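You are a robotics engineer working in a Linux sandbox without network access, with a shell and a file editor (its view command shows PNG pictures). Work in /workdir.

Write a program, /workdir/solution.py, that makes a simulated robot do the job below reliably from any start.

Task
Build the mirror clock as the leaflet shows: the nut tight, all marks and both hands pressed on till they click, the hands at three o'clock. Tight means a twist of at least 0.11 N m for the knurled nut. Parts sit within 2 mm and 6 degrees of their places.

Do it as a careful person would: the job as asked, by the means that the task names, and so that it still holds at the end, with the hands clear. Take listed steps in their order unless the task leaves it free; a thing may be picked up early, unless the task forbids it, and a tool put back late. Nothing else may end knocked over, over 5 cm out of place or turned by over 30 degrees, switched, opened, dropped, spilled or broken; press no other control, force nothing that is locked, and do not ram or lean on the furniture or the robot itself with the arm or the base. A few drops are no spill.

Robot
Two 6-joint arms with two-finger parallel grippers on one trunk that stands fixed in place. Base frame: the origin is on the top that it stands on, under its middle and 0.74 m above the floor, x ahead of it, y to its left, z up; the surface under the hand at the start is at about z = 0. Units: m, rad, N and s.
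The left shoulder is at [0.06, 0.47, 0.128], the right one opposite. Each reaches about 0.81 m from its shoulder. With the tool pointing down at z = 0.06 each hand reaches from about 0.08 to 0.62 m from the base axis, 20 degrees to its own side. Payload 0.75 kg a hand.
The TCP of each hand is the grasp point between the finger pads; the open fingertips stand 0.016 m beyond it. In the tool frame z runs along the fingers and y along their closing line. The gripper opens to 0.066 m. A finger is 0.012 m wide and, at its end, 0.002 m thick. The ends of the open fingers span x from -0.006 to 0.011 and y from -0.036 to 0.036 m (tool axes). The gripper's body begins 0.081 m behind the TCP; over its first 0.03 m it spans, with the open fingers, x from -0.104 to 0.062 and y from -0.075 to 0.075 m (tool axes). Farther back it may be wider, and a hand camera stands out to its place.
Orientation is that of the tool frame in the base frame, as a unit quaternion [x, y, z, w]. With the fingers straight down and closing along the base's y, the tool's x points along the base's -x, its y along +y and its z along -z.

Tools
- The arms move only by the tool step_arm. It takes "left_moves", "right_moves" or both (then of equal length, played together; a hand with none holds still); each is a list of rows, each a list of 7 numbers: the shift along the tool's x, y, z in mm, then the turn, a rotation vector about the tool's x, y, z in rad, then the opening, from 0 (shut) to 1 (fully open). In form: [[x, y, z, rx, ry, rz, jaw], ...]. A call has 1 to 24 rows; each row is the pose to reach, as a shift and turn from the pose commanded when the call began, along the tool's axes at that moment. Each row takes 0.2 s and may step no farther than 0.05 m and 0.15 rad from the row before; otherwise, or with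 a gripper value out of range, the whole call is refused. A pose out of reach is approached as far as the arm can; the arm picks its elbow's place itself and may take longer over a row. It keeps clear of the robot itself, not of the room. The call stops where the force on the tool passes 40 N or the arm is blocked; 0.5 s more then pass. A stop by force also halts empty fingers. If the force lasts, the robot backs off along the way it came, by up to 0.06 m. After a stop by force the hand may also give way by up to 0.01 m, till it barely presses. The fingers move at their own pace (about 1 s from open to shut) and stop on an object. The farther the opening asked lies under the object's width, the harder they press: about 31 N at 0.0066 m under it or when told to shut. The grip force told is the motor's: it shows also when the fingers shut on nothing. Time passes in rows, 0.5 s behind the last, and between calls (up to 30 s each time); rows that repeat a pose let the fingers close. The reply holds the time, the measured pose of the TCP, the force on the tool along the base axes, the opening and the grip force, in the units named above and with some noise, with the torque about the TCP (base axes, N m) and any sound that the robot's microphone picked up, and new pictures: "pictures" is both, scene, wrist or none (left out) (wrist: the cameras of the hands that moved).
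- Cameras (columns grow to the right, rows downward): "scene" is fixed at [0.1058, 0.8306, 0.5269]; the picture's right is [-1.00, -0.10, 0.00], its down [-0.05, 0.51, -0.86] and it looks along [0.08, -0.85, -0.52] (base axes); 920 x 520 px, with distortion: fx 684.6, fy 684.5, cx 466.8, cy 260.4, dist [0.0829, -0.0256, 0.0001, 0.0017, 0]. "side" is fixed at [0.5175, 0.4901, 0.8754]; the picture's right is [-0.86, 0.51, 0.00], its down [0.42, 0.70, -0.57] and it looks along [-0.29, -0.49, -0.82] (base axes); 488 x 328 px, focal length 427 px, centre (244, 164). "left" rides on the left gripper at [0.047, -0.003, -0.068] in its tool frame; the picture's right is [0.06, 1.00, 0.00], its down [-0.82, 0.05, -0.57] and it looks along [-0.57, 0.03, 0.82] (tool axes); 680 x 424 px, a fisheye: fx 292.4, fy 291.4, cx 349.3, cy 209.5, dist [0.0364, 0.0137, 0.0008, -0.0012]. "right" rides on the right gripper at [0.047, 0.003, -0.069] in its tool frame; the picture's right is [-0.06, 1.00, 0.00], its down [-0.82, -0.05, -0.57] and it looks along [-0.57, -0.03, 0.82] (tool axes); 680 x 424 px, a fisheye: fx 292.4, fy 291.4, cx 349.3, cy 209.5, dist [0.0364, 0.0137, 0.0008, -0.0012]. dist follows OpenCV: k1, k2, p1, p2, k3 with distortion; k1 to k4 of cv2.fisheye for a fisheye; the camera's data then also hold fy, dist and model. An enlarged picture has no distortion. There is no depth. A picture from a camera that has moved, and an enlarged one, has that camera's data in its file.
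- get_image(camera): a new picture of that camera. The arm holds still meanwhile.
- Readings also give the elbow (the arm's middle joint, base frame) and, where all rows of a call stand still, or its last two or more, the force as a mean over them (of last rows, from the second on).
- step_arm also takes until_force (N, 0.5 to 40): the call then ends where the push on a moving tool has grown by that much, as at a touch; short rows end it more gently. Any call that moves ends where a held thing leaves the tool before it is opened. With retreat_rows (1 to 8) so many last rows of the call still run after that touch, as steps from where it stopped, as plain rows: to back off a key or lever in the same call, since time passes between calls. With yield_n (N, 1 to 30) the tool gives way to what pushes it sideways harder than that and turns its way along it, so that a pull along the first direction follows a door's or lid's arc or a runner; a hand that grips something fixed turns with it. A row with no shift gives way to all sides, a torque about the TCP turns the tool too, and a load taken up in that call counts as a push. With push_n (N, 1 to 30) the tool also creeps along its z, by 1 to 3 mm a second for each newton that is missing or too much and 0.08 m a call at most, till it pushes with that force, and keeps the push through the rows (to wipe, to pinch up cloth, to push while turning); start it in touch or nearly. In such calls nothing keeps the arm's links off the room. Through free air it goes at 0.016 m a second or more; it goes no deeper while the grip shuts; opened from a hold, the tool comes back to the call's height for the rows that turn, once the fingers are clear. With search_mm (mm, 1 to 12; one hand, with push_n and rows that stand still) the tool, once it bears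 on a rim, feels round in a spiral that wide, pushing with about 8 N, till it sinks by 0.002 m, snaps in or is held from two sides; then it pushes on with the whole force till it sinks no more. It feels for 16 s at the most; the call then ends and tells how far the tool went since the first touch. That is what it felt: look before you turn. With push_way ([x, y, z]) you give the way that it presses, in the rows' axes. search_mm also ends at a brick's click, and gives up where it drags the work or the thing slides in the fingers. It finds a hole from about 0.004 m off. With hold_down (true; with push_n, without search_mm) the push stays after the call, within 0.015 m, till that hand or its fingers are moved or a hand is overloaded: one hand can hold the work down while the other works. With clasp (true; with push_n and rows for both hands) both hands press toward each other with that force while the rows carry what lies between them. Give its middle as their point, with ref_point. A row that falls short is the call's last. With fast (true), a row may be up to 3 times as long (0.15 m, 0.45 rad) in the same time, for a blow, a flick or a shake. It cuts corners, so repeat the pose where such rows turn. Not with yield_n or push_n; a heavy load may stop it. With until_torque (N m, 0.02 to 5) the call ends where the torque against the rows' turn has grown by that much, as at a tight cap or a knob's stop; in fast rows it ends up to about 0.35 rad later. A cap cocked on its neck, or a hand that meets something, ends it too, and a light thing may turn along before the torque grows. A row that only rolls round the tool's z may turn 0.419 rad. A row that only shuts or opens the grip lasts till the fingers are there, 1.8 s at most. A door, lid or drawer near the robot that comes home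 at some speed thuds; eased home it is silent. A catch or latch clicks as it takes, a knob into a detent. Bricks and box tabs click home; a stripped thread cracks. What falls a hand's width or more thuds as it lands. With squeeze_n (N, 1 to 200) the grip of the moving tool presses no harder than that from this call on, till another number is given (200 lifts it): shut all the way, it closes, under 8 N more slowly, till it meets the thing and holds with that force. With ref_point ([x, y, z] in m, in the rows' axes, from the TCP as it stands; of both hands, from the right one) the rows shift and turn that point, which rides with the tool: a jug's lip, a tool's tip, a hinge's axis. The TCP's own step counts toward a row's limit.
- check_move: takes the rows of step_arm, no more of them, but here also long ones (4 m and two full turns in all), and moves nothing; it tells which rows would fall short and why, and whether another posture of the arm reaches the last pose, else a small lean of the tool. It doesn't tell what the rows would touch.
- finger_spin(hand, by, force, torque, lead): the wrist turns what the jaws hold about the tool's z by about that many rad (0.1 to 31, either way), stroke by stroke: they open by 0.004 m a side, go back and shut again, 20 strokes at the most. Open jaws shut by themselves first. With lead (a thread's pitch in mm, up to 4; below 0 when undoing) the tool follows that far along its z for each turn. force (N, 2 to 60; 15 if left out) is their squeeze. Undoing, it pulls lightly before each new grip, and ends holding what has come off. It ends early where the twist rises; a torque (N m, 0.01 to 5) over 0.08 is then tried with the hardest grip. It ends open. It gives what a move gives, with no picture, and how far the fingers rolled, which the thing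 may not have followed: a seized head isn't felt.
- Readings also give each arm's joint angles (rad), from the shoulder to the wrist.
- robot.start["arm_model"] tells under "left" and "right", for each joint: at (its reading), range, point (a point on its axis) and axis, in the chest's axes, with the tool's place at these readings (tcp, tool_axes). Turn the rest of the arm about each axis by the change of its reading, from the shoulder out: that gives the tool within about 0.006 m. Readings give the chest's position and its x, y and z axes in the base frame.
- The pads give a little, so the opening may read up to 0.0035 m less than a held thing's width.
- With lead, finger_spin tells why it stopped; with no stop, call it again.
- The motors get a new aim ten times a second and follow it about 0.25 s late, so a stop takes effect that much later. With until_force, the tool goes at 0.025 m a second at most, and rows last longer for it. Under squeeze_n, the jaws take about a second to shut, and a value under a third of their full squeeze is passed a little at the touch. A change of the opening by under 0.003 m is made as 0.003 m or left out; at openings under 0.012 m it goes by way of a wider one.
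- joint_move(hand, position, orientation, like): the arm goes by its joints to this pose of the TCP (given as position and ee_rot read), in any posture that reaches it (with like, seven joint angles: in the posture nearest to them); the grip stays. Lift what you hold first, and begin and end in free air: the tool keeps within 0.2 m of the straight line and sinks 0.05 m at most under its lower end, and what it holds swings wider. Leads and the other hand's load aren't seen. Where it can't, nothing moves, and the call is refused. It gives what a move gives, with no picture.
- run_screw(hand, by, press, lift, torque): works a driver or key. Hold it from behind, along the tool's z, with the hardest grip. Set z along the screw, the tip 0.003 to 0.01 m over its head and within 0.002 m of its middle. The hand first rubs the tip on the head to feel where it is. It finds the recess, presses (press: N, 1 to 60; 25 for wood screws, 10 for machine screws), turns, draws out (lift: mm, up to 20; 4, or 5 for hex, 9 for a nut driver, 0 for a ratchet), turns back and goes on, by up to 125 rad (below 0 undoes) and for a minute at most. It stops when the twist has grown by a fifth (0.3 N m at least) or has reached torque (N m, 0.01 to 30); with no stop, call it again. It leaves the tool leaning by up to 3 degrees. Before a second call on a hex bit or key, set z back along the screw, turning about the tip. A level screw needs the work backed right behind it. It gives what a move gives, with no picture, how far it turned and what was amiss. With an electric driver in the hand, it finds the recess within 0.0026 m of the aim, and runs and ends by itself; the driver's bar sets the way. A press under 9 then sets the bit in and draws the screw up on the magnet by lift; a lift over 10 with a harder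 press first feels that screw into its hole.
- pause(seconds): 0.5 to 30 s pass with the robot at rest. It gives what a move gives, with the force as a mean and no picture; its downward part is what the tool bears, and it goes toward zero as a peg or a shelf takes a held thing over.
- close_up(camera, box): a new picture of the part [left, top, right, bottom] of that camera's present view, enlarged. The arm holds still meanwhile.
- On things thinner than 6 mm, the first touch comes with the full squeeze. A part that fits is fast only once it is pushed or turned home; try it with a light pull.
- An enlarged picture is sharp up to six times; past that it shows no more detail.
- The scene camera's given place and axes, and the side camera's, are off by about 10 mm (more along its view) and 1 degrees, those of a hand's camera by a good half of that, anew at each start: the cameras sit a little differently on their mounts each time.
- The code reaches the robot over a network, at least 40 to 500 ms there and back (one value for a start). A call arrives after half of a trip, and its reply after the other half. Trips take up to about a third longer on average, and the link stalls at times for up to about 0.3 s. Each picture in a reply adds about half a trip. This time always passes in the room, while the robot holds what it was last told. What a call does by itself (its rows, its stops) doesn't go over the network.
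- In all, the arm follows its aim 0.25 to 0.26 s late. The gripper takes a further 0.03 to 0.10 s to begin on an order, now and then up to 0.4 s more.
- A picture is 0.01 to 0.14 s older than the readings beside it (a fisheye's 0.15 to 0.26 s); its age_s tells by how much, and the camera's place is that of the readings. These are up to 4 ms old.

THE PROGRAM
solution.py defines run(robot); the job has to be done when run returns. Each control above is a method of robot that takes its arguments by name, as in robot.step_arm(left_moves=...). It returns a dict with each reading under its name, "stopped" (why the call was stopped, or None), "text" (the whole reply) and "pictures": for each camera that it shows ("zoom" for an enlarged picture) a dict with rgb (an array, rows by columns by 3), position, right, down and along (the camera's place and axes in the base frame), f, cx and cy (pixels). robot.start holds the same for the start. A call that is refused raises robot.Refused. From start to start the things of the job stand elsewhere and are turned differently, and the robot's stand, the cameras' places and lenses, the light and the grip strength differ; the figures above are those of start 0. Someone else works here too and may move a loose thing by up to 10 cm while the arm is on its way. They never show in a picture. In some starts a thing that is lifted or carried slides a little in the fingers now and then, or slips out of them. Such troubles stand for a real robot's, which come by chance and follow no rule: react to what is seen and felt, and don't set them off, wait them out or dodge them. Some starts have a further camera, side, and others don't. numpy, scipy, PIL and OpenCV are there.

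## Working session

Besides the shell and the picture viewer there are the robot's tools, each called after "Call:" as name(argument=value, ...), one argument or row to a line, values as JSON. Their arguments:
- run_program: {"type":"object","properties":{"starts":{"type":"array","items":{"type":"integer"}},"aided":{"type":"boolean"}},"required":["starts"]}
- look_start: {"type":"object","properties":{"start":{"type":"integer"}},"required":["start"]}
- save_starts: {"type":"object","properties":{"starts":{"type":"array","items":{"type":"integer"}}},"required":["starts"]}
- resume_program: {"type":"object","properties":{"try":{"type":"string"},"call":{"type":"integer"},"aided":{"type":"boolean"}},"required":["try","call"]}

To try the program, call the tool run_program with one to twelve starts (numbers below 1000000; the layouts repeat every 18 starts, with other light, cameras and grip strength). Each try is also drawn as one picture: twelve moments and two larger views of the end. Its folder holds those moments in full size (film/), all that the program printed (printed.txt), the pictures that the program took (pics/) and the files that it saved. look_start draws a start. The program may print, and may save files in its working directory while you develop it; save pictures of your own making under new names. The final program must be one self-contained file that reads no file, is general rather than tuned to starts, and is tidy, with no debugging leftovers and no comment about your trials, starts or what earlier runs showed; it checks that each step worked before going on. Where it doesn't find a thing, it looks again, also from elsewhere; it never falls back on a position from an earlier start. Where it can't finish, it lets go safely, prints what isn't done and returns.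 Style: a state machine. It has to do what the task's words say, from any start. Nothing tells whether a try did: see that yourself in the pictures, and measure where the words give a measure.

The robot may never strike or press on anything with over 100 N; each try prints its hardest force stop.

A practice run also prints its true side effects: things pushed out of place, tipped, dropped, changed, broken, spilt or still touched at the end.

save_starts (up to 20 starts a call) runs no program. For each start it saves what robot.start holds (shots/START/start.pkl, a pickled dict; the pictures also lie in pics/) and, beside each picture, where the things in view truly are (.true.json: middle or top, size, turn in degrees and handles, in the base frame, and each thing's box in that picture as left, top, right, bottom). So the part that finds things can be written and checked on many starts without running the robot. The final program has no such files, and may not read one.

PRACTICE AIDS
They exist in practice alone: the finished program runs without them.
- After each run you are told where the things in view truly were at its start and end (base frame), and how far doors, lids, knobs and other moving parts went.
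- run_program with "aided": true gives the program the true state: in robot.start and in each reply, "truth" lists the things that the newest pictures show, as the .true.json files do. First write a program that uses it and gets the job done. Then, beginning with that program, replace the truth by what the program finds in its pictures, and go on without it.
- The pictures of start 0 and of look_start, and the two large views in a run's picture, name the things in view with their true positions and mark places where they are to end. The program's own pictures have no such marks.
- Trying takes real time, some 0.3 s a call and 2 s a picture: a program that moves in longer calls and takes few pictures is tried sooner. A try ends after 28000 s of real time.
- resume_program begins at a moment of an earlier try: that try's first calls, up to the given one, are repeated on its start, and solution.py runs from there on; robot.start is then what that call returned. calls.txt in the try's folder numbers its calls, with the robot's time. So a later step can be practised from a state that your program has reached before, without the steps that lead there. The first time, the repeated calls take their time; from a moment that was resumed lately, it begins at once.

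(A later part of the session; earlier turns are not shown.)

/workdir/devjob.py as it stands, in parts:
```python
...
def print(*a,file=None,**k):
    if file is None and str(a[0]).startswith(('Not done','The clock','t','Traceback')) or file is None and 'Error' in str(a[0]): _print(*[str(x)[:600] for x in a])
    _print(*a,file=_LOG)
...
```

View /tmp/m3.png

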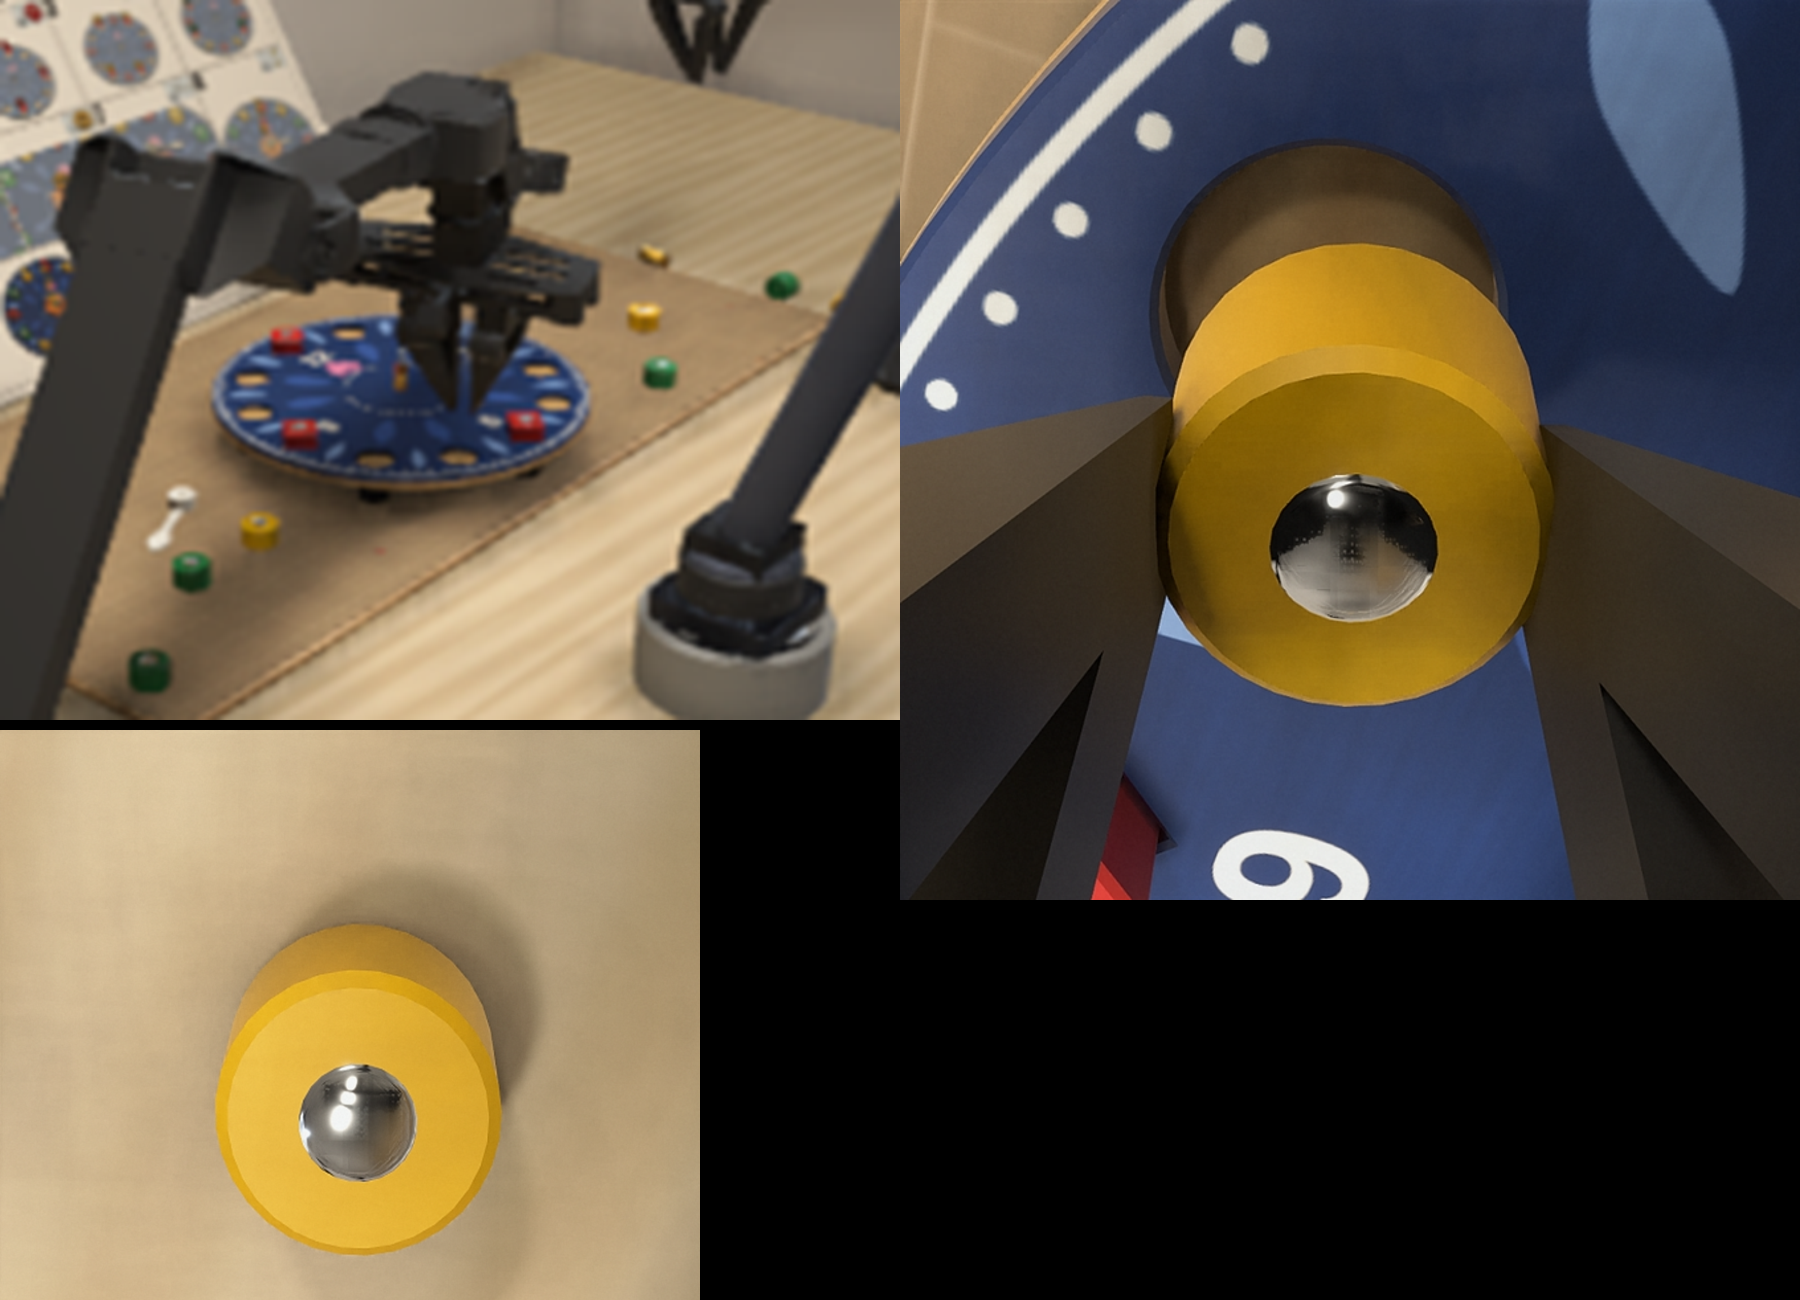

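```bash
cd /workdir && wc -l src/*.py && cat src/h_job.py
```

```text
   207 src/a_geometry.py
   182 src/b_dial.py
    91 src/c_chain.py
   101 src/d_calibration.py
   244 src/e_arm.py
   363 src/f_parts.py
   208 src/g_plan.py
   733 src/h_job.py
  2129 total


# ---------------------------------------------------------------- the job

SPINDLE_TOP = 0.038
FORCES = (4, 9, 14, 18, 22, 25, 28)  # N, the steps in which a part is pressed home
SNUG, TIGHT = 0.07, 0.16  # N m; the latter has a margin over the 0.11 asked
NEAR_SEAT = 0.0016  # from this height on, the nut may meet its seat in a stroke
WOUND_BACK = 2.6  # rad, the hand's heading where a stroke on the nut begins
ASKEW, ALLOWED = np.radians([2.5, 6])  # how far off a part may point before it is pressed home, and after
SURVEYS = (((-1.3, 0.38, -0.5), (-1.0, 0.3, 0), (-0.75, 0.22, 0.5), (-0.5, 0.22, -0.5)),  # bearing, span, heading of the left hand
           ((-1.0, 0.3, -0.5), (-1.0, 0.22, -0.5), (-1.0, 0.22, 0.5), (-0.75, 0.3, 0)),
           ((-1.3, 0.22, -0.5), (-1.0, 0.22, 0), (-0.75, 0.3, 0.5), (-0.75, 0.3, -0.5)))
PATIENCE = {'choose': 60, 'look': 40, 'survey': 5, 'screw': 8}  # tries of a state for one part; 12 for the others


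class Seat:
    """Where a part belongs, in the dial frame. It comes free `entry` above that, and is let go within `engaged` of it."""

    def __init__(self, kind, place, entry, engaged, hour=None):
        self.kind, self.place, self.entry, self.engaged = kind, place, entry, engaged
        self.name = kind.name + (f' at {hour}' if hour else '')
        self.clicks = kind.is_mark or kind.is_hand

    def skew(self, part):
        """By how much a part, with this pose relative to the seat, points the wrong way."""
        return min(abs(wrap(yaw_of(part @ turn))) for turn in self.kind.turns)


def leaflet():
    """The seats in the leaflet's order."""
    seats = [Seat(kind, socket_pose(hour) @ pose(rot_z(np.pi / 4), -0.005 * UP), 0.005, 0.0025, hour)
             for kind, hours in ((RED, (12, 3, 6, 9)), (YELLOW, (1, 5, 7, 11)), (GREEN, (2, 4, 8, 10))) for hour in hours]
    return seats + [Seat(kind, pose(rot_z(yaw), z * UP), SPINDLE_TOP - z, engaged) for kind, yaw, z, engaged in (
        (ROSETTE, 0, 0, 0.002), (NUT, 0, 0.010, 0.006), (HOUR_HAND, -np.pi / 2, 0.021, 0.003), (MINUTE_HAND, 0, 0.0315, 0.003))]


def solids(kind, T):
    return [(points, points[:, 2].max()) for points in (apply(T, solid) for solid in kind.solids)]


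class Thing:
    """A loose part: at first only a blob that may be of several kinds, and with a pose once it is recognised."""

    def __init__(self, blob):
        self.colour, self.shunned, self.doubts, self.sightings = blob.colour, [], 0, 1
        self.glimpse(blob)

    def glimpse(self, blob):
        self.kinds, self.place, self.outline, self.distance = blob.kinds, blob.place, blob.outline, blob.distance
        self.pose = None

    def know(self, kind, T):
        self.kinds, self.place, self.outline, self.pose = [kind], apply(T, kind.centre), apply(T, kind.corners), T

    def shapes(self):
        return [(self.outline, self.place[2] + 0.01)] if self.pose is None else solids(self.kinds[0], self.pose)


class Job:
    """The state machine. Each state is a method that does one step and returns the next state."""

    def __init__(self, robot):
        self.robot = robot
        self.arms = [Arm(robot, side) for side in ('left', 'right')]
        self.todo, self.done, self.things, self.faults = leaflet(), [], [], []
        self.dial = self.leaflet_at = None
        self.seat = self.thing = self.held = self.grip_width = self.goal = None
        self.calibrated = self.dial_seen = self.delivered = self.tightened = False
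        self.tries = Counter()  # of each state, since the last part was seated

    def run(self):
        state = self.calibrate
        while state:
            self.tries[state.__name__] += 1
            try:
                state = state()
            except Exception as trouble:
                print(f'{self.seat.name if self.seat else "start"}, {state.__name__}: {trouble}')
                state = None if state == self.give_up else self.recover
            if state not in (None, self.give_up) and self.tries[state.__name__] >= PATIENCE.get(state.__name__, 12):
                state = self.give_up
        left = [seat.name for seat in self.todo] + self.faults
        print('Not done: ' + ', '.join(left) if left else 'The clock is built.')

    # ------------------------------------------------------------ getting about

    def relief(self, without=None):
        shapes = [(ring(0.055, 0, 16), 0.09), (np.r_[ring(0.025, 0, 12), ring(0.025, 0, 12) - [0.1, 0, 0]], TALL)]
        for arm in self.arms:
            shapes += [(ring(radius, 0, 24) + arm.chain.shoulder, top) for radius, top in ((0.1, 0.01), (0.072, 0.07), (0.055, TALL))]
        if self.dial is not None:
            shapes += [(lattice([0.2 + 0.44 * z, 0.5], [-0.23, 0.23], [0]) + self.leaflet_at, z + 0.04) for z in np.arange(0, 0.3, 0.04)]
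            shapes += [(ring(radius, 0, 48) + self.dial[:3, 3], self.dial[2, 3] + top)
                       for radius, top in ((DIAL_RADIUS, 0), (0.004, SPINDLE_TOP))]
        for seat in self.done:
            shapes += solids(seat.kind, self.dial @ seat.place)
        for thing in self.things:
            shapes += thing.shapes() if thing is not without else []
        return Relief(shapes)

    def points(self, opening):
        """Points on the gripper and on what it holds, in the hand frame."""
        if self.held is None:
            return hand_points(max(opening, self.arm.width))
        return np.r_[hand_points(self.arm.width), apply(self.held, self.seat.kind.cloud)]

    def travel(self, goal, opening=None):
        arm = self.arm
        arm.sync()
        arm.go(goal, opening, via=plan_path(arm, self.relief(), goal, self.points(opening or 0)))
        if not near(arm.hand, goal, 0.015, 0.12):
            arm.command, arm.synced = arm.read, False
            raise Trouble(f'the {arm.side} arm did not get there')

    def post(self, bearing, span, z, heading=0.0, lean=0.0):
        """A hand pose given from the working arm's shoulder."""
        turn = pose(rot_z(bearing), self.arm.chain.shoulder * [1, 1, 0])
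        return turn @ pose(rot_z(heading) @ rot_y(lean), [span, 0, z])

    def over_dial(self, back, aside, z, heading=0.0, lean=0.0):
        """A hand pose given from the dial's middle, as seen from the working arm's shoulder."""
        chain, middle = self.arm.chain, self.dial[:3, 3]
        span = min(chain.span(middle) - back, 0.51)
        return self.post(chain.bearing(middle) + aside / span, span, z, heading, lean)

    def on_dial(self, place):
        return norm((place - self.dial[:3, 3])[:2]) < DIAL_RADIUS and place[2] > 0.025

    def levels(self, blob):
        """The heights at which a part that is seen there may rest. A hand may lie on the dial and reach out over its rim."""
        face = self.dial[2, 3]
        if self.on_dial(blob.place):
            return np.array([face, face - 0.005])
        return np.array([MAT_Z, 0] + [face] * any(kind.is_hand for kind in blob.kinds))

    def park(self):
        place = self.post(0.0, 0.25, 0.17)
        if not near(self.arm.hand, place, 0.03, 0.3):
            self.travel(place)

    def use(self, arm):
        if arm is not self.arm:
            self.park()
            self.arm = arm

    def nearest_arm(self, point):
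        return min(self.arms, key=lambda arm: arm.chain.span(point))

    def lift_clear(self):
        """Lifts the hand straight up till it, and what it holds, is clear of all below."""
        arm = self.arm
        rise = self.relief().rise(apply(arm.hand, self.points(0)), Relief.TIGHT)[0]
        arm.rise(float(np.clip(rise + 0.012, 0.02, 0.07)), 0.012)

    def holding(self):
        return self.held is not None and abs(self.arm.width - self.grip_width + 0.0012) < 0.003

    def let_go(self):
        arm = self.arm
        if arm.synced or self.holding():
            with suppress(Trouble):
                arm.bear(arm.hand, 0)
        self.held = None
        arm.grip(arm.width + SPARE)

    # ------------------------------------------------------------ seeing

    def dial_in(self, picture):
        """The dial's pose in the camera's frame and its covariance, or None."""
        to_camera = inv(self.arm.camera(picture))
        seen = None if self.dial is None else fit_dial(picture, to_camera @ self.dial)
        if seen is None:
            rough = spot_dial(picture, inv(to_camera))
            seen = None if rough is None else fit_dial(picture, to_camera @ rough)
        return seen

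    def see_dial(self):
        picture = self.arm.photo()
        seen = self.dial_in(picture)
        self.dial_seen = seen is not None
        if not self.dial_seen:
            raise Trouble('the dial is not in sight')
        self.dial = self.arm.camera(picture) @ seen[0]

    def blobs(self, picture):
        """The blobs in a picture that may be loose parts."""
        camera = self.arm.camera(picture)
        taken = [(seat.kind.colour, apply(self.dial @ seat.place, seat.kind.centre)) for seat in self.done]
        taken += [('yellow', apply(self.dial, z * UP)) for z in (0.01, 0.025)]

        def loose(blob):
            ray = unit(blob.place - camera[:3, 3])
            off_trunk = norm(blob.place[:2]) > (0.12 if blob.colour == 'white' else 0.055)
            ahead, aside, _ = blob.place - self.leaflet_at
            off_leaflet = ahead < (0.205 if abs(aside) < 0.23 else 0.25)
            return (blob.uncut and blob.distance < 0.48 and off_trunk and off_leaflet and blob.place[0] > -0.1
                    and all(colour != blob.colour or norm(np.cross(point - blob.place, ray)) > 0.014 for colour, point in taken))
        return [blob for blob in find_blobs(picture, camera, self.dial) if loose(blob)]

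    def glance(self):
        """Takes a picture and notes the parts in it."""
        blobs = self.blobs(self.arm.photo())
        for blob in blobs:
            known = [thing for thing in self.things if thing.colour == blob.colour and norm(thing.place - blob.place) < 0.022]
            if not known:
                self.things.append(Thing(blob))
                continue
            thing = min(known, key=lambda thing: norm(thing.place - blob.place))
            thing.sightings += 1
            if thing.pose is None and thing.kinds and blob.distance < thing.distance:
                thing.glimpse(blob)
        return blobs

    def measure(self, kind, guesses, leash):
        """The part's pose near one of the guesses, from an enlarged picture, and how well the picture bears it out."""
        arm = self.arm
        middle, half = (kind.middle + [0.012, 0, 0], 0.032) if kind.is_hand else (kind.middle, kind.radius + 0.011)
        picture = arm.zoom(apply(guesses[0], middle), half)
        camera, fitter = arm.camera(picture), Fitter(picture, arm, self.dial)
        best = guesses[0], 0.0
        for guess in guesses:
            def held_by(T):
                T = camera @ T
                return leash(apply(T, kind.middle) - apply(guess, kind.middle), rotvec(T[:3, :3] @ guess[:3, :3].T))
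            T, score = fitter.refine(kind, inv(camera) @ guess, held_by, (0.004, 0.002, 0.0012, 0.0007, 0.0004))
            if score > best[1]:
                best = camera @ T, score
            if score > 0.75:
                break
        return best

    def inspect(self):
        """Measures where the dial is and how the part sits in the fingers."""
        arm, kind = self.arm, self.seat.kind
        if not self.holding():
            raise Trouble('the part is no longer in the hand')
        self.see_dial()
        hand = arm.camera(arm.picture) @ inv(arm.mount)
        give = np.array([0.01, 0.0005, 0.003, 0.02, 0.05, 0.3 if kind.is_hand else 0.05])
        slips = [pose(rot_y(turn), [aside, 0, -drop]) for aside, drop, turn in (
            (0, 0, 0), (0, 0.004, 0), (0, 0, 0.3), (0, 0, -0.3), (0.004, 0, 0), (-0.004, 0, 0))]
        guesses = [hand @ slip @ self.held @ turn for turn in kind.skews for slip in slips]
        part, score = self.measure(kind, guesses, lambda shift, turn: np.r_[shift @ hand[:3, :3], turn @ hand[:3, :3]] / give)
        if score < 0.45:
            raise Trouble('the part is not seen well in the hand')
        self.held = inv(hand) @ part

    def measure_seated(self, seat, heights):
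        """A part's pose relative to its seat, where it sits about one of these heights above that; or None."""
        self.see_dial()
        place = self.dial @ seat.place
        give = np.array([0.0001, 0.0001, 0.01, 0.01, 0.01, 1])
        guesses = [lifted(place, height) @ turn for turn in seat.kind.skews for height in heights]
        part, score = self.measure(seat.kind, guesses, lambda shift, turn: np.r_[shift, turn] / give)
        return inv(place) @ part if score > 0.5 else None

    def look_at_seat(self, seat, heights):
        """The same, from as many sides as it takes."""
        seen = (self.measure_seated(seat, heights) for _ in self.views(apply(self.dial @ seat.place, 0.008 * UP)))
        return next((part for part in seen if part is not None), None)

    def views(self, point, wish=lambda rays: 0):
        """Takes the hand to one view of the point after another, and yields the direction toward the camera in each."""
        arm, used = self.arm, []
        for _ in range(4):
            self.travel(plan_view(arm, self.relief(), point,
                                  lambda rays: wish(rays) + sum(12 * np.exp((rays @ ray - 1) / 0.08) for ray in used)), FULL_OPENING)
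            used.append(unit((arm.hand @ arm.mount)[:3, 3] - point))
            yield used[-1]

    # ------------------------------------------------------------ states: finding things

    def calibrate(self):
        """Finds the dial, and from several views of it the true shape of each arm."""
        calibration = Calibration(self.arms)

        def take_in(picture):
            seen = self.dial_in(picture)
            if seen is not None:
                if calibration.dial is None:
                    rough = self.arm.camera(picture) @ seen[0]
                    calibration.begin(pose(rot_z(yaw_of(rough)), [*rough[:2, 3], DIAL_Z]))
                calibration.add(self.arm, picture, *seen)
                self.dial = calibration.dial
                self.leaflet_at = self.dial[:3, 3] * [1, 1, 0]
        for self.arm in self.arms:
            self.arm.find_mount()
            take_in(self.arm.picture)
        for arm in self.arms[::-1]:
            self.use(arm)
            for bearing in (-1.1, -0.8, -1.4):
                if self.dial is None:
                    self.travel(self.post(bearing * arm.sign, 0.42, 0.22, lean=0.2))
                    take_in(arm.photo())
            if self.dial is None:
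                continue
            for view in ((0.06, 0, 0.14), (0.05, 0.04, 0.12, -1.1), (0.14, 0, 0.12, 0, -0.35), (0.05, -0.04, 0.12, 1.1)):
< truncated lines 310-407 >
....pose], lambda shift, turn: np.r_[shift / 0.003, turn / [0.01, 0.01, 0.05]])
            if score < 0.5:
                return False
            thing.know(kind, part)
        thing.shunned.append(grasp)
        held = inv(grasp) @ thing.pose
        above = grasp @ pose(p=[0, 0, 0.016])
        arm.go(above, self.grip_width + SPARE, via=[grasp @ pose(p=[0, 0, 0.035])], shift=0.015)
        arm.settle(grasp @ pose(p=[0, 0, 0.011]), 0.0015, 0.002)
        arm.correct(arm.miss(grasp), True)
        if arm.miss(grasp)[2] < -0.0055:
            raise Trouble('the fingers do not get down round the part')
        arm.settle(grasp, 0.002, 0.0012, 2)
        if arm.miss(grasp)[2] < -0.002:
            arm.bear(arm.hand, 0)
        arm.grip(0)
        held[[0, 2], 3] += (apply(inv(arm.hand), apply(thing.pose, kind.middle)) - apply(held, kind.middle))[[0, 2]]
        self.held = held
        if not self.holding():
            raise Trouble('the fingers did not close on the part')
        return True

    def draw_out(self):
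        """Draws the held part aside where it reaches under the dial's rim."""
        arm = self.arm
        nearest = min((apply(arm.hand @ self.held, self.seat.kind.cloud) - self.dial[:3, 3]) * [1, 1, 0], key=norm)
        if norm(nearest) < DIAL_RADIUS + 0.003 and self.thing.place[2] < self.dial[2, 3] - 0.01:
            arm.go(pose(p=(DIAL_RADIUS + 0.008) * unit(nearest) - nearest + 0.004 * UP) @ arm.hand, shift=0.008)

    def pick(self):
        if not self.take():
            return self.look
        self.things = [other for other in self.things if norm(other.place - self.thing.place) > 0.012]
        self.draw_out()
        self.lift_clear()
        return self.carry

    def carry(self):
        """Brings the part over its seat and measures both there, till the plan no longer changes."""
        arm = self.arm
        for rounds in range(4):
            self.goal = plan_seating(arm, self.relief(), self.seat.kind, self.dial @ self.seat.place, self.held, 6 if rounds else 0.1)
            if self.goal is None or self.held[2, 2] < 0.9:
                return self.set_down
            hover = lifted(self.goal, self.seat.entry + 0.011 * (1 + self.tries['find_dial'] % 3))
            if rounds and near(arm.hand, hover, 0.007, 0.1):
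                return self.insert
            self.travel(hover)
            self.inspect()
        raise Trouble('the part does not come to rest over its seat')

    def set_down(self):
        """Sets the part on the dial's face, to take it anew in a better way or with the other arm."""
        arm, kind = self.arm, self.seat.kind
        next_arm = self.nearest_arm((self.dial @ self.seat.place)[:3, 3])
        for rounds in range(2):
            spot = plan_spot(arm, self.relief(), kind, self.held, self.dial, next_arm)
            if rounds == 0 or not near(arm.hand, lifted(spot, 0.012), 0.007, 0.1):
                self.travel(lifted(spot, 0.012))
            if rounds == 0:
                with suppress(Trouble):
                    self.inspect()
            if not self.holding():
                raise Trouble('the part is no longer in the hand')
        arm.settle(lifted(spot, 0.004), 0.003, 0.0015, 2)
        for _ in range(5):
            height = arm.hand[2, 3]
            arm.bear(spot, 2.5)
            if arm.hand[2, 3] > height - 0.0005 and arm.miss(spot)[2] > -0.002:
                break
        self.thing.know(kind, arm.hand @ self.held)
        self.thing.shunned, self.thing.doubts = [], -1
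        self.let_go()
        arm.go(arm.hand @ pose(p=[0, 0, 0.03]), shift=0.012)
        self.things.append(self.thing)
        return self.choose

    def height(self):
        return self.arm.hand[2, 3] - self.goal[2, 3]

    def work_down(self):
        """Lowers the held part to where it is engaged, and wiggles it where it catches. Tells whether it got there."""
        arm, catches, caught = self.arm, 0, False
        while self.height() > self.seat.engaged and not arm.clicked:
            before = self.height()
            if caught or before < self.seat.engaged + 0.005 or before > self.seat.entry - 0.001:
                arm.bear(self.goal, 3)
            else:
                arm.correct(arm.miss(lifted(self.goal, before - 0.005)), True)
            caught = self.height() > max(before - 0.0008, self.seat.engaged) and not arm.clicked
            if caught:
                catches += 1
                if catches > 5:
                    return False
                arm.bear(self.goal, 1)
                if not arm.clicked:
                    arm.wiggle(0.0009 * catches ** 0.75)
        return True

    def push(self, forces):
        """Bears down harder and harder till it clicks."""
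        for force in forces:
            if not self.arm.clicked:
                self.arm.bear(self.goal, force)

    def true_up(self):
        """Tells whether the held part is seen to be on the spindle; if so, turns it to the way that it should point."""
        self.inspect()
        place = self.dial @ self.seat.place
        self.goal, off = place @ inv(self.held), apply(inv(place) @ self.arm.hand, self.held[:3, 3])
        if off[2] + 2 * norm(off[:2]) > self.seat.entry:
            return False
        self.arm.bear(self.goal, 2, rows=5)
        return True

    def leave(self):
        """Leaves the held part on its seat."""
        self.let_go()
        self.delivered = True
        self.arm.go(lifted(self.goal, self.height() + self.seat.kind.height + 0.002), shift=0.008)

    def insert(self):
        """Puts the held part into its socket or onto the spindle, and pushes it home as far as the grip allows."""
        arm, seat = self.arm, self.seat
        arm.clicked = False
        arm.settle(lifted(self.goal, seat.entry + 0.004), 0.001, 0.0015)
        arm.correct(arm.miss(lifted(self.goal, seat.entry - 0.001)), False)
        engaged = self.work_down()
        if seat.kind.is_hand and not arm.clicked:
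            with suppress(Trouble):
                engaged = self.true_up()
        if not engaged and (seat.kind.is_hand or self.tries['insert'] % 3):  # other parts may yet drop in when let go
            raise Trouble('the part does not go in')
        self.push((6, 9, 12) if seat.kind.is_mark else (3,))  # under a harder push, a hand would turn in the grip
        if not self.holding():
            raise Trouble('the part is no longer in the hand')
        self.leave()
        return self.screw if seat.kind is NUT else self.press if seat.kind.is_mark and not arm.clicked else self.check

    def press(self):
        """Presses on the part's top with the fingertips."""
        arm, kind = self.arm, self.seat.kind
        turn = self.goal[:3, :3]
        corner = turn @ [-0.005 * np.clip(turn[2, 0] / 0.05, -1, 1), 0, 0]
        top = apply(self.dial @ self.seat.place, kind.height * UP)
        self.goal = pose(turn, top - corner)
        self.travel(lifted(self.goal, 0.012))
        arm.grip(0.011 if kind.is_mark else 0.008 if kind is HOUR_HAND else 0.001)
        arm.settle(lifted(self.goal, 0.006), 0.0012, 0.002)
        arm.correct(arm.miss(lifted(self.goal, 0.001)), False)
        self.push(FORCES)
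        arm.bear(self.goal, 0)
        arm.go(lifted(self.goal, 0.012), shift=0.008)
        return self.check

    def nut_grasp(self, heading, offset):
        """The hand pose that takes the seated nut that far from the fingers' middle, toward the axis that they roll about."""
        place = apply(self.dial @ self.seat.place, (NUT.tips + 0.0005) * UP)
        return pose(rot_z(self.arm.chain.bearing(place) + heading), place) @ pose(p=[-offset, 0, 0])

    def wind_back(self, heading, height):
        """Takes the hand over the nut, which is about that high above its seat. Gives the height as seen."""
        arm, hover = self.arm, lifted(self.nut_grasp(heading, 0.001), height + 0.013)
        if norm(arm.miss(hover)[:3]) < 0.015:
            arm.roll(heading - arm.chain.heading(arm.hand), 0.4)
        self.travel(hover, NUT.width + SPARE)
        nut = self.measure_seated(self.seat, [height, 0.009, 0.001])
        if nut is None:
            raise Trouble('the nut is not seen on the spindle')
        return nut[2, 3]

    def take_nut(self, heading, height):
        """Closes the fingers on the nut. Near its seat it has to sit in their middle, or it rolls out as it gets tight."""
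        arm = self.arm
        for _ in range(4):
            self.goal = self.nut_grasp(heading, 0.002 if height > NEAR_SEAT else 0.0005)
            arm.settle(lifted(self.goal, height + 0.005), 0.0015, 0.002)
            arm.settle(lifted(self.goal, height), 0.0012, 0.0013, 3)
            arm.grip(0)
            self.held, self.grip_width = inv(self.goal) @ self.dial @ self.seat.place, NUT.width
            if height > NEAR_SEAT:
                return
            self.inspect()
            if abs(self.held[0, 3]) < 0.002 and self.held[2, 3] > -0.0065:
                return
            self.let_go()
        raise Trouble('the nut does not sit well between the fingers')

    @contextmanager
    def nut_in_hand(self, heading, height):
        """Takes the nut and bears on it; afterwards lets it go whatever happens."""
        try:
            self.take_nut(heading, height)
            self.work_down()
            self.arm.bear(self.goal, 4)
            yield
        finally:
            self.let_go()
        self.arm.rise(0.012, 0.008)
        self.arm.sync()

    def stroke(self, height, angle):
        """Turns the nut by that much in one call. Tells whether it was found snug on the way."""
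        with self.nut_in_hand(-np.sign(angle) * WOUND_BACK, height):
            self.arm.roll(angle, abs(angle) / 23.5, until_torque=SNUG)
            return 'torque' in str(self.arm.stopped)

    def tighten(self, height):
        """Turns the snug nut on in small steps. Gives the greatest torque that it took."""
        friction, torques = np.mean([self.arm.torque_after(-0.05) for _ in range(2)]), [0]
        with self.nut_in_hand(WOUND_BACK, height):
            while len(torques) < 8 and max(torques) < TIGHT + 0.03:
                torques.append(self.arm.torque_after(-0.05) - friction)
        return max(torques)

    def screw(self):
        """Runs the nut down stroke by stroke, slowly near its seat, and tightens it."""
        self.use(self.nearest_arm(self.dial[:3, 3]))
        height, snug = self.seat.engaged, False
        for _ in range(24):
            height = self.wind_back(WOUND_BACK, height)
            if snug and height < 0.0012:
                torque = self.tighten(height)
                snug, self.tightened = torque > SNUG, torque > TIGHT
                if self.tightened:
                    return self.straighten
            else:
                snug = self.stroke(height, -2 * WOUND_BACK if height > NEAR_SEAT else -2.4)
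        raise Trouble('the nut does not get tight')

    def straighten(self):
        """Makes sure that the rosette has not turned with the nut; else undoes the nut a little and turns the rosette back."""
        nut, rosette = self.seat, self.done[-1]
        part = self.look_at_seat(rosette, [0])
        if part is None or rosette.skew(part) < 0.8 * ALLOWED or self.tries['straighten'] > 3:
            self.note_skew(rosette, part)
            return self.tick_off
        self.tightened = False
        for _ in range(6):
            if not self.stroke(self.wind_back(-WOUND_BACK, 0), 2):
                break
        self.thing.know(ROSETTE, self.dial @ rosette.place @ part)
        self.thing.shunned, self.seat = [], self.done.pop()
        try:
            if self.take():
                self.true_up()
        finally:
            self.done.append(rosette)
            self.seat = nut
            self.let_go()
        self.lift_clear()
        return self.screw

    def note_skew(self, seat, part):
        if part is not None and seat.skew(part) > ALLOWED:
            self.faults.append(f'the {seat.name} is fixed {np.degrees(seat.skew(part)):.0f} degrees off')

    def check(self):
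        """Makes sure that the part is seated: by its click or its tightness, and by sight where that is not enough."""
        arm, seat, kind = self.arm, self.seat, self.seat.kind
        if kind.is_mark and arm.clicked:
            return self.tick_off
        if kind is NUT and self.tightened:
            return self.straighten
        part = self.look_at_seat(seat, np.linspace(0, seat.entry, 4))
        if seat.clicks and arm.clicked:
            self.note_skew(seat, part)
            return self.tick_off
        if part is None:
            self.delivered = False
            raise Trouble('the part is not seen on its seat')
        if kind is NUT:
            return self.screw
        straight = kind.is_mark or seat.skew(part) < (ASKEW if kind.is_hand else 0.7 * ALLOWED)
        if straight and part[2, 3] < seat.engaged + 0.001:
            if not seat.clicks:
                return self.tick_off
            if self.tries['press'] < 2 * self.tries['insert']:
                return self.press
        self.thing.know(kind, self.dial @ seat.place @ part)
        self.thing.shunned = []
        self.things.append(self.thing)
        self.delivered = False
        return self.pick

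    def tick_off(self):
        self.todo.remove(self.seat)
        self.done.append(self.seat)
        self.goal, self.delivered, self.arm.clicked = None, False, False
        self.tries.clear()
        return self.choose

    # ------------------------------------------------------------ states: trouble and the end

    def recover(self):
        """Gets the hand clear, and finds out how things stand."""
        arm = self.arm
        if not self.holding():
            if self.held is not None and self.goal is not None and near(arm.hand, self.goal, 0.06, 0.3):
                self.delivered = True
            self.held = None
            arm.grip(arm.width + SPARE)
        place = arm.hand[:3, 3].copy()
        self.lift_clear()
        arm.sync()
        if not self.calibrated:
            return self.calibrate
        if not self.dial_seen:
            return self.find_dial
        if self.holding():
            return self.set_down if self.tries['carry'] % 3 == 0 else self.carry
        if self.delivered:
            return self.check
        place[2] = 0.014
        self.look_round(place)
        return self.choose

    def find_dial(self):
        """Looks for the dial from higher up, each time from another side."""
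        back, aside = ((0.05, 0), (0.05, 0.09), (0.05, -0.09), (0.14, 0))[(self.tries['find_dial'] - 1) % 4]
        self.travel(self.over_dial(back, aside, 0.19))
        self.see_dial()
        return self.recover

    def give_up(self):
        if self.holding():
            self.set_down()
        self.lift_clear()
        self.finish()

    def finish(self):
        self.park()


def run(robot):
    Job(robot).run()
```

```bash
cd /workdir && cat src/e_arm.py; cat > /tmp/peek.py <<'E'
def run(robot):
    print(robot.start['text'])
    robot.get_image(camera='left')
    robot.get_image(camera='scene')
E
cp /tmp/peek.py solution.py
```

```text
# ---------------------------------------------------------------- moving an arm

FULL_OPENING = 0.066
ROW_SHIFT, ROW_TURN = 0.045, 0.14
NEAR_FOOT, NEAR_TRUNK = 0.245, 0.15  # within these, the robot may hold the hand off the arm's foot or the trunk
STIFFNESS = np.array([100, 265, 227, 20, 37, 20])  # of the joints, N m per rad


class Trouble(Exception):
    """A step did not work."""


class Arm:
    """One arm. Poses are true poses of the hand frame, except `read` and `command`, which are in the robot's terms."""

    def __init__(self, robot, side):
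        self.robot, self.side = robot, side
        self.sign = 1 if side == 'left' else -1
        self.chain = Chain(robot.start, side)
        self.errors = np.zeros(7)
        self.clicked = self.synced = False
        self.take(robot.start)
        self.command, self.opening = self.read, self.width
        self.mounts_read = []
        self.mount = self.seen_mount = self.nominal_mount = inv(self.read) @ Picture(robot.start['pictures'][side]).read
        self.mount_spread = np.diag(np.repeat([0.006, 0.007], 3) ** 2)
        self.learnt = np.zeros((3, 6))

    def take(self, reply):
        def value(name):
            return np.array(reply[f'{self.side}_{name}'], float)
        self.read = pose(Rotation.from_quat(value('ee_rot')).as_matrix(), value('position')) @ HAND
        self.q = value('joint angles')[JOINTS]
        self.width, self.stopped = float(value('width')), reply.get('stopped')
        self.clicked |= 'snap' in str(reply.get('heard'))
        self.fell_short = 'out of reach' in reply.get('text', '')
        self.picture = None

    def find_mount(self):
        """Finds how the camera truly sits on the hand, where the open fingers show well enough."""
        self.sync()
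        if self.width < FULL_OPENING - 0.002:
            self.grip(FULL_OPENING)
        picture = self.photo()
        found = fit_mount(picture, self.nominal_mount, self.width)
        if found is not None:
            self.seen_mount, self.mount_spread = found
            self.mount = self.seen_mount

    def joint_errors(self, q, errors):
        span = np.linalg.norm(self.chain.forward(q)[..., :2, 3] - self.chain.shoulder[:2], axis=-1)
        return errors[:6] + errors[6] * (span - 0.4)[..., None] * np.eye(6)[1]

    def correction(self, q, errors):
        """The move that takes a pose as read, in posture q, to the true pose."""
        return self.chain.forward(q + self.joint_errors(q, errors)) @ np.linalg.inv(self.chain.forward(q))

    @property
    def hand(self):
        return self.correction(self.q, self.errors) @ self.read

    def camera(self, picture):
        """The true pose of the camera for a picture just taken."""
        return self.correction(self.q, self.errors) @ picture.read @ inv(self.nominal_mount) @ self.mount

    def posture(self, goal):
        """The joint readings at which the hand truly is at the goal, or None where it cannot be."""
        q = self.chain.solve(goal)
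        if q is None:
            return None
        q = q - self.joint_errors(q, self.errors)
        return q if (q > self.chain.range[:, 0] + 0.05).all() and (q < self.chain.range[:, 1] - 0.05).all() else None

    def can_take(self, goals, opening):
        """Whether the hand can come down from above through these poses. Near its own body, the robot is asked."""
        postures = [self.posture(T) for T in (lifted(goals[0], 0.03), *goals)]
        if any(q is None for q in postures):
            return False
        if self.chain.span(goals[-1][:3, 3]) > NEAR_FOOT and norm(goals[-1][:2, 3]) > NEAR_TRUNK:
            return True
        last = [self.chain.forward(q - self.lag(q, np.zeros(6))) for q in postures]
        top = lifted(last[0], 0.1)
        raised = lifted(self.command, max(top[2, 3] - self.command[2, 3], 0))
        first = [self.chain.between(raised, top, share) for share in np.linspace(0, 1, 7)]
        short = self.robot.check_move(**self.moves(first + last, opening)).get(f'{self.side} hand would fall short', '')
        return all(int(row) <= len(first) for row in re.findall(r'\d+', str(short).split('(')[0]))

    def moves(self, commands, opening):
        before = inv(self.command @ inv(HAND))
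        return {self.side + '_moves': [[*map(float, untwist(before @ T @ inv(HAND)) * [1000, 1000, 1000, 1, 1, 1]),
                                        float(min(opening / FULL_OPENING, 1))] for T in commands]}

    def play(self, commands, opening=None, **options):
        """Sends poses, given in the robot's terms, as rows."""
        self.opening = self.opening if opening is None else opening
        for first in range(0, len(commands), 24):
            part = commands[first:first + 24]
            self.take(self.robot.step_arm(**self.moves(part, self.opening), **options))
            self.command = part[-1]
            self.synced &= not (self.stopped or self.fell_short)
            if self.stopped or (self.fell_short and not near(self.read, self.command, 0.015, 0.06)):
                self.command = self.read
                if self.stopped and 'until_torque' in options:
                    return
                raise Trouble(f'the {self.side} arm was stopped ({self.stopped or "out of reach"})')

    def sync(self):
        """Makes the command known again, as it is not at the start or after a stop."""
        if not self.synced:
            command = self.chain.forward(self.q - self.lag(self.q, np.zeros(6)))
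            tool = command @ inv(HAND)
            self.take(self.robot.joint_move(hand=self.side, position=tool[:3, 3].tolist(),
                                            orientation=Rotation.from_matrix(tool[:3, :3]).as_quat().tolist(),
                                            like=np.insert(self.q, 2, 0.0).tolist()))
            self.command, self.synced = command, True

    def grip(self, opening):
        self.play([self.command], opening)

    def photo(self):
        """A picture from the hand's camera. As that lags, the arm rests first. Its place is the hand's finest reading."""
        if self.picture is None:
            self.take(self.robot.pause(seconds=0.5))
            self.picture = Picture(self.robot.get_image(camera=self.side)['pictures'][self.side])
            self.mounts_read.append(untwist(inv(self.read) @ self.picture.read))
            self.nominal_mount = twist(np.mean(self.mounts_read, 0))
            self.read = self.picture.read @ inv(self.nominal_mount)
        return self.picture

    def zoom(self, point, half):
        """An enlarged picture of what lies within `half` of the point."""
        whole = self.photo()
        point = apply(inv(self.camera(whole)), point)
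        reach = min(half * whole.f[0] / norm(point), whole.height / 2 - 2)
        middle = np.clip(whole.project(point), reach + 1, [whole.width - 1 - reach, whole.height - 1 - reach])
        box = [int(x) for x in (*(middle - reach), *(middle + reach))]
        return Picture(self.robot.close_up(camera=self.side, box=box)['pictures']['zoom'], whole)

    def way(self, first, last, shift=ROW_SHIFT):
        """Poses one row apart that lead from one command to another."""
        count = 1
        while True:
            poses = [first] + [self.chain.between(first, last, (k + 1) / count) for k in range(count)]
            steps = np.array([untwist(HAND @ inv(a) @ b @ inv(HAND)) for a, b in zip(poses, poses[1:])])
            need = max(np.linalg.norm(steps[:, :3], axis=1).max() / shift, np.linalg.norm(steps[:, 3:], axis=1).max() / ROW_TURN)
            if need <= 1:
                return poses[1:]
            count = max(count + 1, int(count * need))

    def lag(self, q, way):
        """How far the joints end from their command in posture q, after a slow move in the given directions."""
        span = self.chain.span(self.chain.forward(q)[:3, 3])
        sag = np.array([0, 0.040 * span, 0.008, 0, 0.001, 0])
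        friction = np.array([0.0042, 0.025 * span, 0.008, 0.002, 0.003, 0.0055])
        learnt = np.where(way > 0, self.learnt[0], np.where(way < 0, self.learnt[1], self.learnt[:2].mean(0)))
        return sag - way * friction + learnt

    def go(self, goal, opening=None, via=(), shift=ROW_SHIFT, **options):
        """Moves by way of the given poses to the goal, to within a few millimetres."""
        commands, before = [self.command], self.q
        for T in [*via, goal]:
            q = self.posture(T)
            if q is None:
                raise Trouble('a pose is out of reach')
            way = np.clip((q - before) / 0.03, -1, 1)
            commands += self.way(commands[-1], self.chain.forward(q - self.lag(q, 0.7 * way)), shift)
            before = q
        self.play(commands[1:], opening, **options)

    def rise(self, height, shift):
        poses = [self.chain.within_reach(lifted(self.hand, z)) for z in sorted({min(height, 0.03), height})]
        if any(self.posture(T) is None for T in poses):
            self.play(self.way(self.command, self.chain.within_reach(lifted(self.command, height)), shift))
        else:
            self.go(poses[-1], via=poses[:-1], shift=shift)

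    def step_joints(self, change, rows=2, **options):
        """A small move of the joints, with their friction allowed for."""
        way = np.sign(change) * (np.abs(change) > 0.0004)
        before, now = self.q, self.chain.solve(self.command, self.q)
        expected = self.lag(before + change, way)
        aim = before + change - expected
        aim = np.where(way * (aim - now) < np.abs(change) * np.abs(way), now + change, aim)
        aim = np.where((way == 0) & (np.arange(6) > 2), now, aim)
        poses = list(self.chain.forward(np.linspace(now, aim, rows + 1)[1:]))
        self.play(poses, **options)
        moved = way * (self.q - before) > 0.002
        for k, direction in enumerate((1, -1)):
            self.learnt[k] += 0.4 * (moved & (way == direction)) * np.clip(self.q - aim - expected, -0.006, 0.006)

    def miss(self, goal, hand=None):
        hand = self.hand if hand is None else hand
        return np.r_[goal[:3, 3] - hand[:3, 3], rotvec(goal[:3, :3] @ hand[:3, :3].T)]

    def correct(self, miss, coarse, **options):
        """One correction. Unless it is coarse, the shoulder and waist stand still and the wrist leans a little."""
        J = self.chain.jacobian(self.q)[1]
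        change = np.zeros(6)
        if coarse:
            change = np.linalg.solve(J, miss)
        else:
            free = [2, 3, 4, 5] if abs(miss[2]) > 0.001 else [3, 4, 5]
            weights = np.array([1, 1, 1, 0.003, 0.003, 0.1])
            change[free] = np.linalg.lstsq(weights[:, None] * J[:, free], weights * miss, rcond=None)[0]
        self.step_joints(change, rows=max(2, int(norm(miss[:3]) / 0.008) + 1), **options)

    def settle(self, goal, across, up, attempts=5):
        """Corrects till the hand is that near to the goal, across and in height."""
        for _ in range(attempts):
            miss = self.miss(goal)
            if norm(miss[:2]) < across and abs(miss[2]) < up and norm(miss[3:]) < 0.03:
                return
            self.correct(miss, norm(miss[:2]) > 0.004 or norm(miss[3:5]) > 0.025)

    def bear(self, goal, force, rows=3, **options):
        """Keeps the hand over the goal, at the height it has, and bears down with about that force."""
        q = self.posture(pose(goal[:3, :3], [*goal[:2, 3], self.hand[2, 3]]))
        if q is None:
            raise Trouble('a pose is out of reach')
        give = -force * self.chain.jacobian(q)[1][2] / STIFFNESS
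        aim = q + give - self.lag(q, np.sign(give) * (np.abs(give) > 0.001))
        now = self.chain.solve(self.command, self.q)
        self.play(list(self.chain.forward(np.linspace(now, aim, rows + 1)[1:])), **options)

    def wiggle(self, radius):
        """Circles the fingertips and rocks them about their axis, by the wrist alone."""
        q = self.chain.solve(self.command, self.q)
        turns = 0.9 * np.arange(10)
        sizes = (radius / 0.2 + 0.003) * np.array([0.5, *[1] * 8, 0])
        changes = sizes[:, None] * np.c_[np.zeros((10, 3)), np.cos(turns), np.sin(turns), 3 * np.sin(1.7 * turns)]
        self.play(list(self.chain.forward(q + changes)))

    def roll(self, angle, step, **options):
        """Turns the hand about its axis by the last joint alone; counterclockwise is above 0."""
        q = self.chain.solve(self.command, self.q)
        angles = np.linspace(0, angle, int(abs(angle) / step) + 2)[1:] * np.sign(self.chain.axes[5, 2])
        self.play(list(self.chain.forward(q + angles[:, None] * np.eye(6)[5])), **options)

    def torque_after(self, angle):
        """Rolls the hand a little. Gives the torque that then stands against that, the joint's friction included."""
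        self.roll(angle, 0.1)
        return -np.sign(angle) * np.mean([self.robot.pause(seconds=0.5)[self.side + '_torque'][2] for _ in range(4)])
```

Call:
resume_program(
  try="029_start119",
  call=206,
)

```text
start 119: the program ran to its end; ended at 276 s after 2 calls; force stops 0; side effects: mc mark is still touched; picture: runs/030_start119/film.png
truly, at the start (base frame, m): centre rosette middle [0.427, 0.195, 0.013], turned -176.0 degrees; yellow round mark middle [0.272, -0.342, 0.016], turned -73.0 degrees; green round mark middle [0.232, -0.467, 0.011], turned 177.0 degrees; red diamond mark middle [0.348, -0.274, 0.016], turned -6.0 degrees; green round mark middle [0.213, -0.27, 0.016], turned 97.0 degrees; yellow round mark middle [0.177, -0.466, 0.011], turned -173.0 degrees; red diamond mark middle [0.215, -0.34, 0.016], turned 12.0 degrees; yellow round mark middle [0.272, 0.062, 0.016], turned 29.0 degrees; green round mark middle [0.27, 0.12, 0.016], turned 46.0 degrees; red diamond mark middle [0.27, 0.18, 0.016], turned 63.0 degrees; green round mark middle [0.218, 0.205, 0.016], turned 152.0 degrees; yellow round mark middle [0.115, 0.109, 0.008], turned 101.0 degrees; red diamond mark middle [0.164, 0.095, 0.012], turned -160.0 degrees; knurled nut middle [0.333, -0.454, 0.011], turned -72.0 degrees; hour hand middle [0.325, 0.081, 0.013], turned 117.0 degrees; minute hand middle [0.396, -0.335, 0.015], turned -170.0 degrees
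truly, at the end (base frame, m): centre rosette middle [0.427, 0.195, 0.013], turned -176.0 degrees; yellow round mark middle [0.272, -0.342, 0.016], turned -73.0 degrees; green round mark middle [0.232, -0.467, 0.011], turned 177.0 degrees; red diamond mark middle [0.403, -0.111, 0.039], turned 0.0 degrees; green round mark middle [0.213, -0.27, 0.016], turned 97.0 degrees; yellow round mark middle [0.177, -0.466, 0.011], turned -173.0 degrees; red diamond mark middle [0.306, -0.207, 0.039], turned -1.0 degrees; yellow round mark middle [0.272, 0.062, 0.016], turned 29.0 degrees; green round mark middle [0.27, 0.12, 0.016], turned 46.0 degrees; red diamond mark middle [0.209, -0.11, 0.039], turned 90.0 degrees; green round mark middle [0.218, 0.205, 0.016], turned 152.0 degrees; yellow round mark middle [0.223, -0.061, 0.04], turned 108.0 degrees; red diamond mark middle [0.307, -0.013, 0.039], turned -91.0 degrees; knurled nut middle [0.333, -0.454, 0.011], turned -72.0 degrees; hour hand middle [0.325, 0.081, 0.013], turned 117.0 degrees; minute hand middle [0.396, -0.335, 0.015], turned -170.0 degrees
time_s: 275.8
left_position: [0.221, -0.0651, 0.0531]
left_ee_rot: [0.634, 0.771, -0.023, 0.054]
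left_ft_force: [-1.4, 7.8, 10.0]
left_torque: [-0.17, -0.03, -0.05]
left_width: 0.0203
left_gripper_force: 32.4
left_joint angles: [1.286, 0.721, 0.0, 1.059, -0.024, 1.248, -0.084]
left_elbow: [0.1281, 0.2369, 0.314]
right_position: [0.3156, -0.4707, 0.1846]
right_ee_rot: [-0.044, 0.999, -0.003, 0.004]
right_ft_force: [0.6, 0.2, -0.1]
right_torque: [0.01, 0.02, -0.03]
right_width: 0.0318
right_gripper_force: 0.1
right_joint angles: [0.002, -0.335, 0.0, 2.061, -0.007, 1.407, -0.084]
right_elbow: [0.0179, -0.47, 0.431]
left joints allow a turn about the tool's z of: [2.967, -3.142]
chest position: [-0.0, 0.0001, 0.128]
chest axes: [[1.0, 0.0, 0.0001], [0.0, 1.0, 0.0], [-0.0001, 0.0, 1.0]]
```

Call:
resume_program(
  try="029_start119",
  call=208,
)

```text
start 119: the program ran to its end; ended at 279 s after 2 calls; force stops 0; side effects: mc mark is still touched; picture: runs/031_start119/film.png
truly, at the start (base frame, m): centre rosette middle [0.427, 0.195, 0.013], turned -176.0 degrees; yellow round mark middle [0.272, -0.342, 0.016], turned -73.0 degrees; green round mark middle [0.232, -0.467, 0.011], turned 177.0 degrees; red diamond mark middle [0.348, -0.274, 0.016], turned -6.0 degrees; green round mark middle [0.213, -0.27, 0.016], turned 97.0 degrees; yellow round mark middle [0.177, -0.466, 0.011], turned -173.0 degrees; red diamond mark middle [0.215, -0.34, 0.016], turned 12.0 degrees; yellow round mark middle [0.272, 0.062, 0.016], turned 29.0 degrees; green round mark middle [0.27, 0.12, 0.016], turned 46.0 degrees; red diamond mark middle [0.27, 0.18, 0.016], turned 63.0 degrees; green round mark middle [0.218, 0.205, 0.016], turned 152.0 degrees; yellow round mark middle [0.115, 0.109, 0.008], turned 101.0 degrees; red diamond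 mark middle [0.164, 0.095, 0.012], turned -160.0 degrees; knurled nut middle [0.333, -0.454, 0.011], turned -72.0 degrees; hour hand middle [0.325, 0.081, 0.013], turned 117.0 degrees; minute hand middle [0.396, -0.335, 0.015], turned -170.0 degrees
truly, at the end (base frame, m): centre rosette middle [0.427, 0.195, 0.013], turned -176.0 degrees; yellow round mark middle [0.272, -0.342, 0.016], turned -73.0 degrees; green round mark middle [0.232, -0.467, 0.011], turned 177.0 degrees; red diamond mark middle [0.403, -0.111, 0.039], turned 0.0 degrees; green round mark middle [0.213, -0.27, 0.016], turned 97.0 degrees; yellow round mark middle [0.177, -0.466, 0.011], turned -173.0 degrees; red diamond mark middle [0.306, -0.207, 0.039], turned -1.0 degrees; yellow round mark middle [0.272, 0.062, 0.016], turned 29.0 degrees; green round mark middle [0.27, 0.12, 0.016], turned 46.0 degrees; red diamond mark middle [0.209, -0.11, 0.039], turned 90.0 degrees; green round mark middle [0.218, 0.205, 0.016], turned 152.0 degrees; yellow round mark middle [0.223, -0.063, 0.044], turned 111.0 degrees; red diamond mark middle [0.307, -0.013, 0.039], turned -91.0 degrees; knurled nut middle [0.333, -0.454, 0.011], turned -72.0 degrees; hour hand middle [0.325, 0.081, 0.013], turned 117.0 degrees; minute hand middle [0.396, -0.335, 0.015], turned -170.0 degrees
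time_s: 278.3
left_position: [0.2213, -0.0658, 0.0537]
left_ee_rot: [0.634, 0.771, -0.021, 0.053]
left_ft_force: [-1.4, 6.4, 0.1]
left_torque: [0.09, 0.02, -0.03]
left_width: 0.0205
left_gripper_force: 32.4
left_joint angles: [1.286, 0.726, 0.0, 1.049, -0.026, 1.255, -0.084]
left_elbow: [0.1281, 0.2359, 0.313]
right_position: [0.3156, -0.4707, 0.1846]
right_ee_rot: [-0.044, 0.999, -0.003, 0.004]
right_ft_force: [0.6, 0.2, -0.1]
right_torque: [0.01, 0.02, -0.03]
right_width: 0.0318
right_gripper_force: 0.1
right_joint angles: [0.002, -0.335, 0.0, 2.061, -0.007, 1.407, -0.084]
right_elbow: [0.0179, -0.47, 0.431]
left joints allow a turn about the tool's z of: [2.967, -3.142]
chest position: [-0.0, 0.0001, 0.128]
chest axes: [[1.0, 0.0, 0.0], [0.0, 1.0, 0.0], [0.0, 0.0, 1.0]]
```

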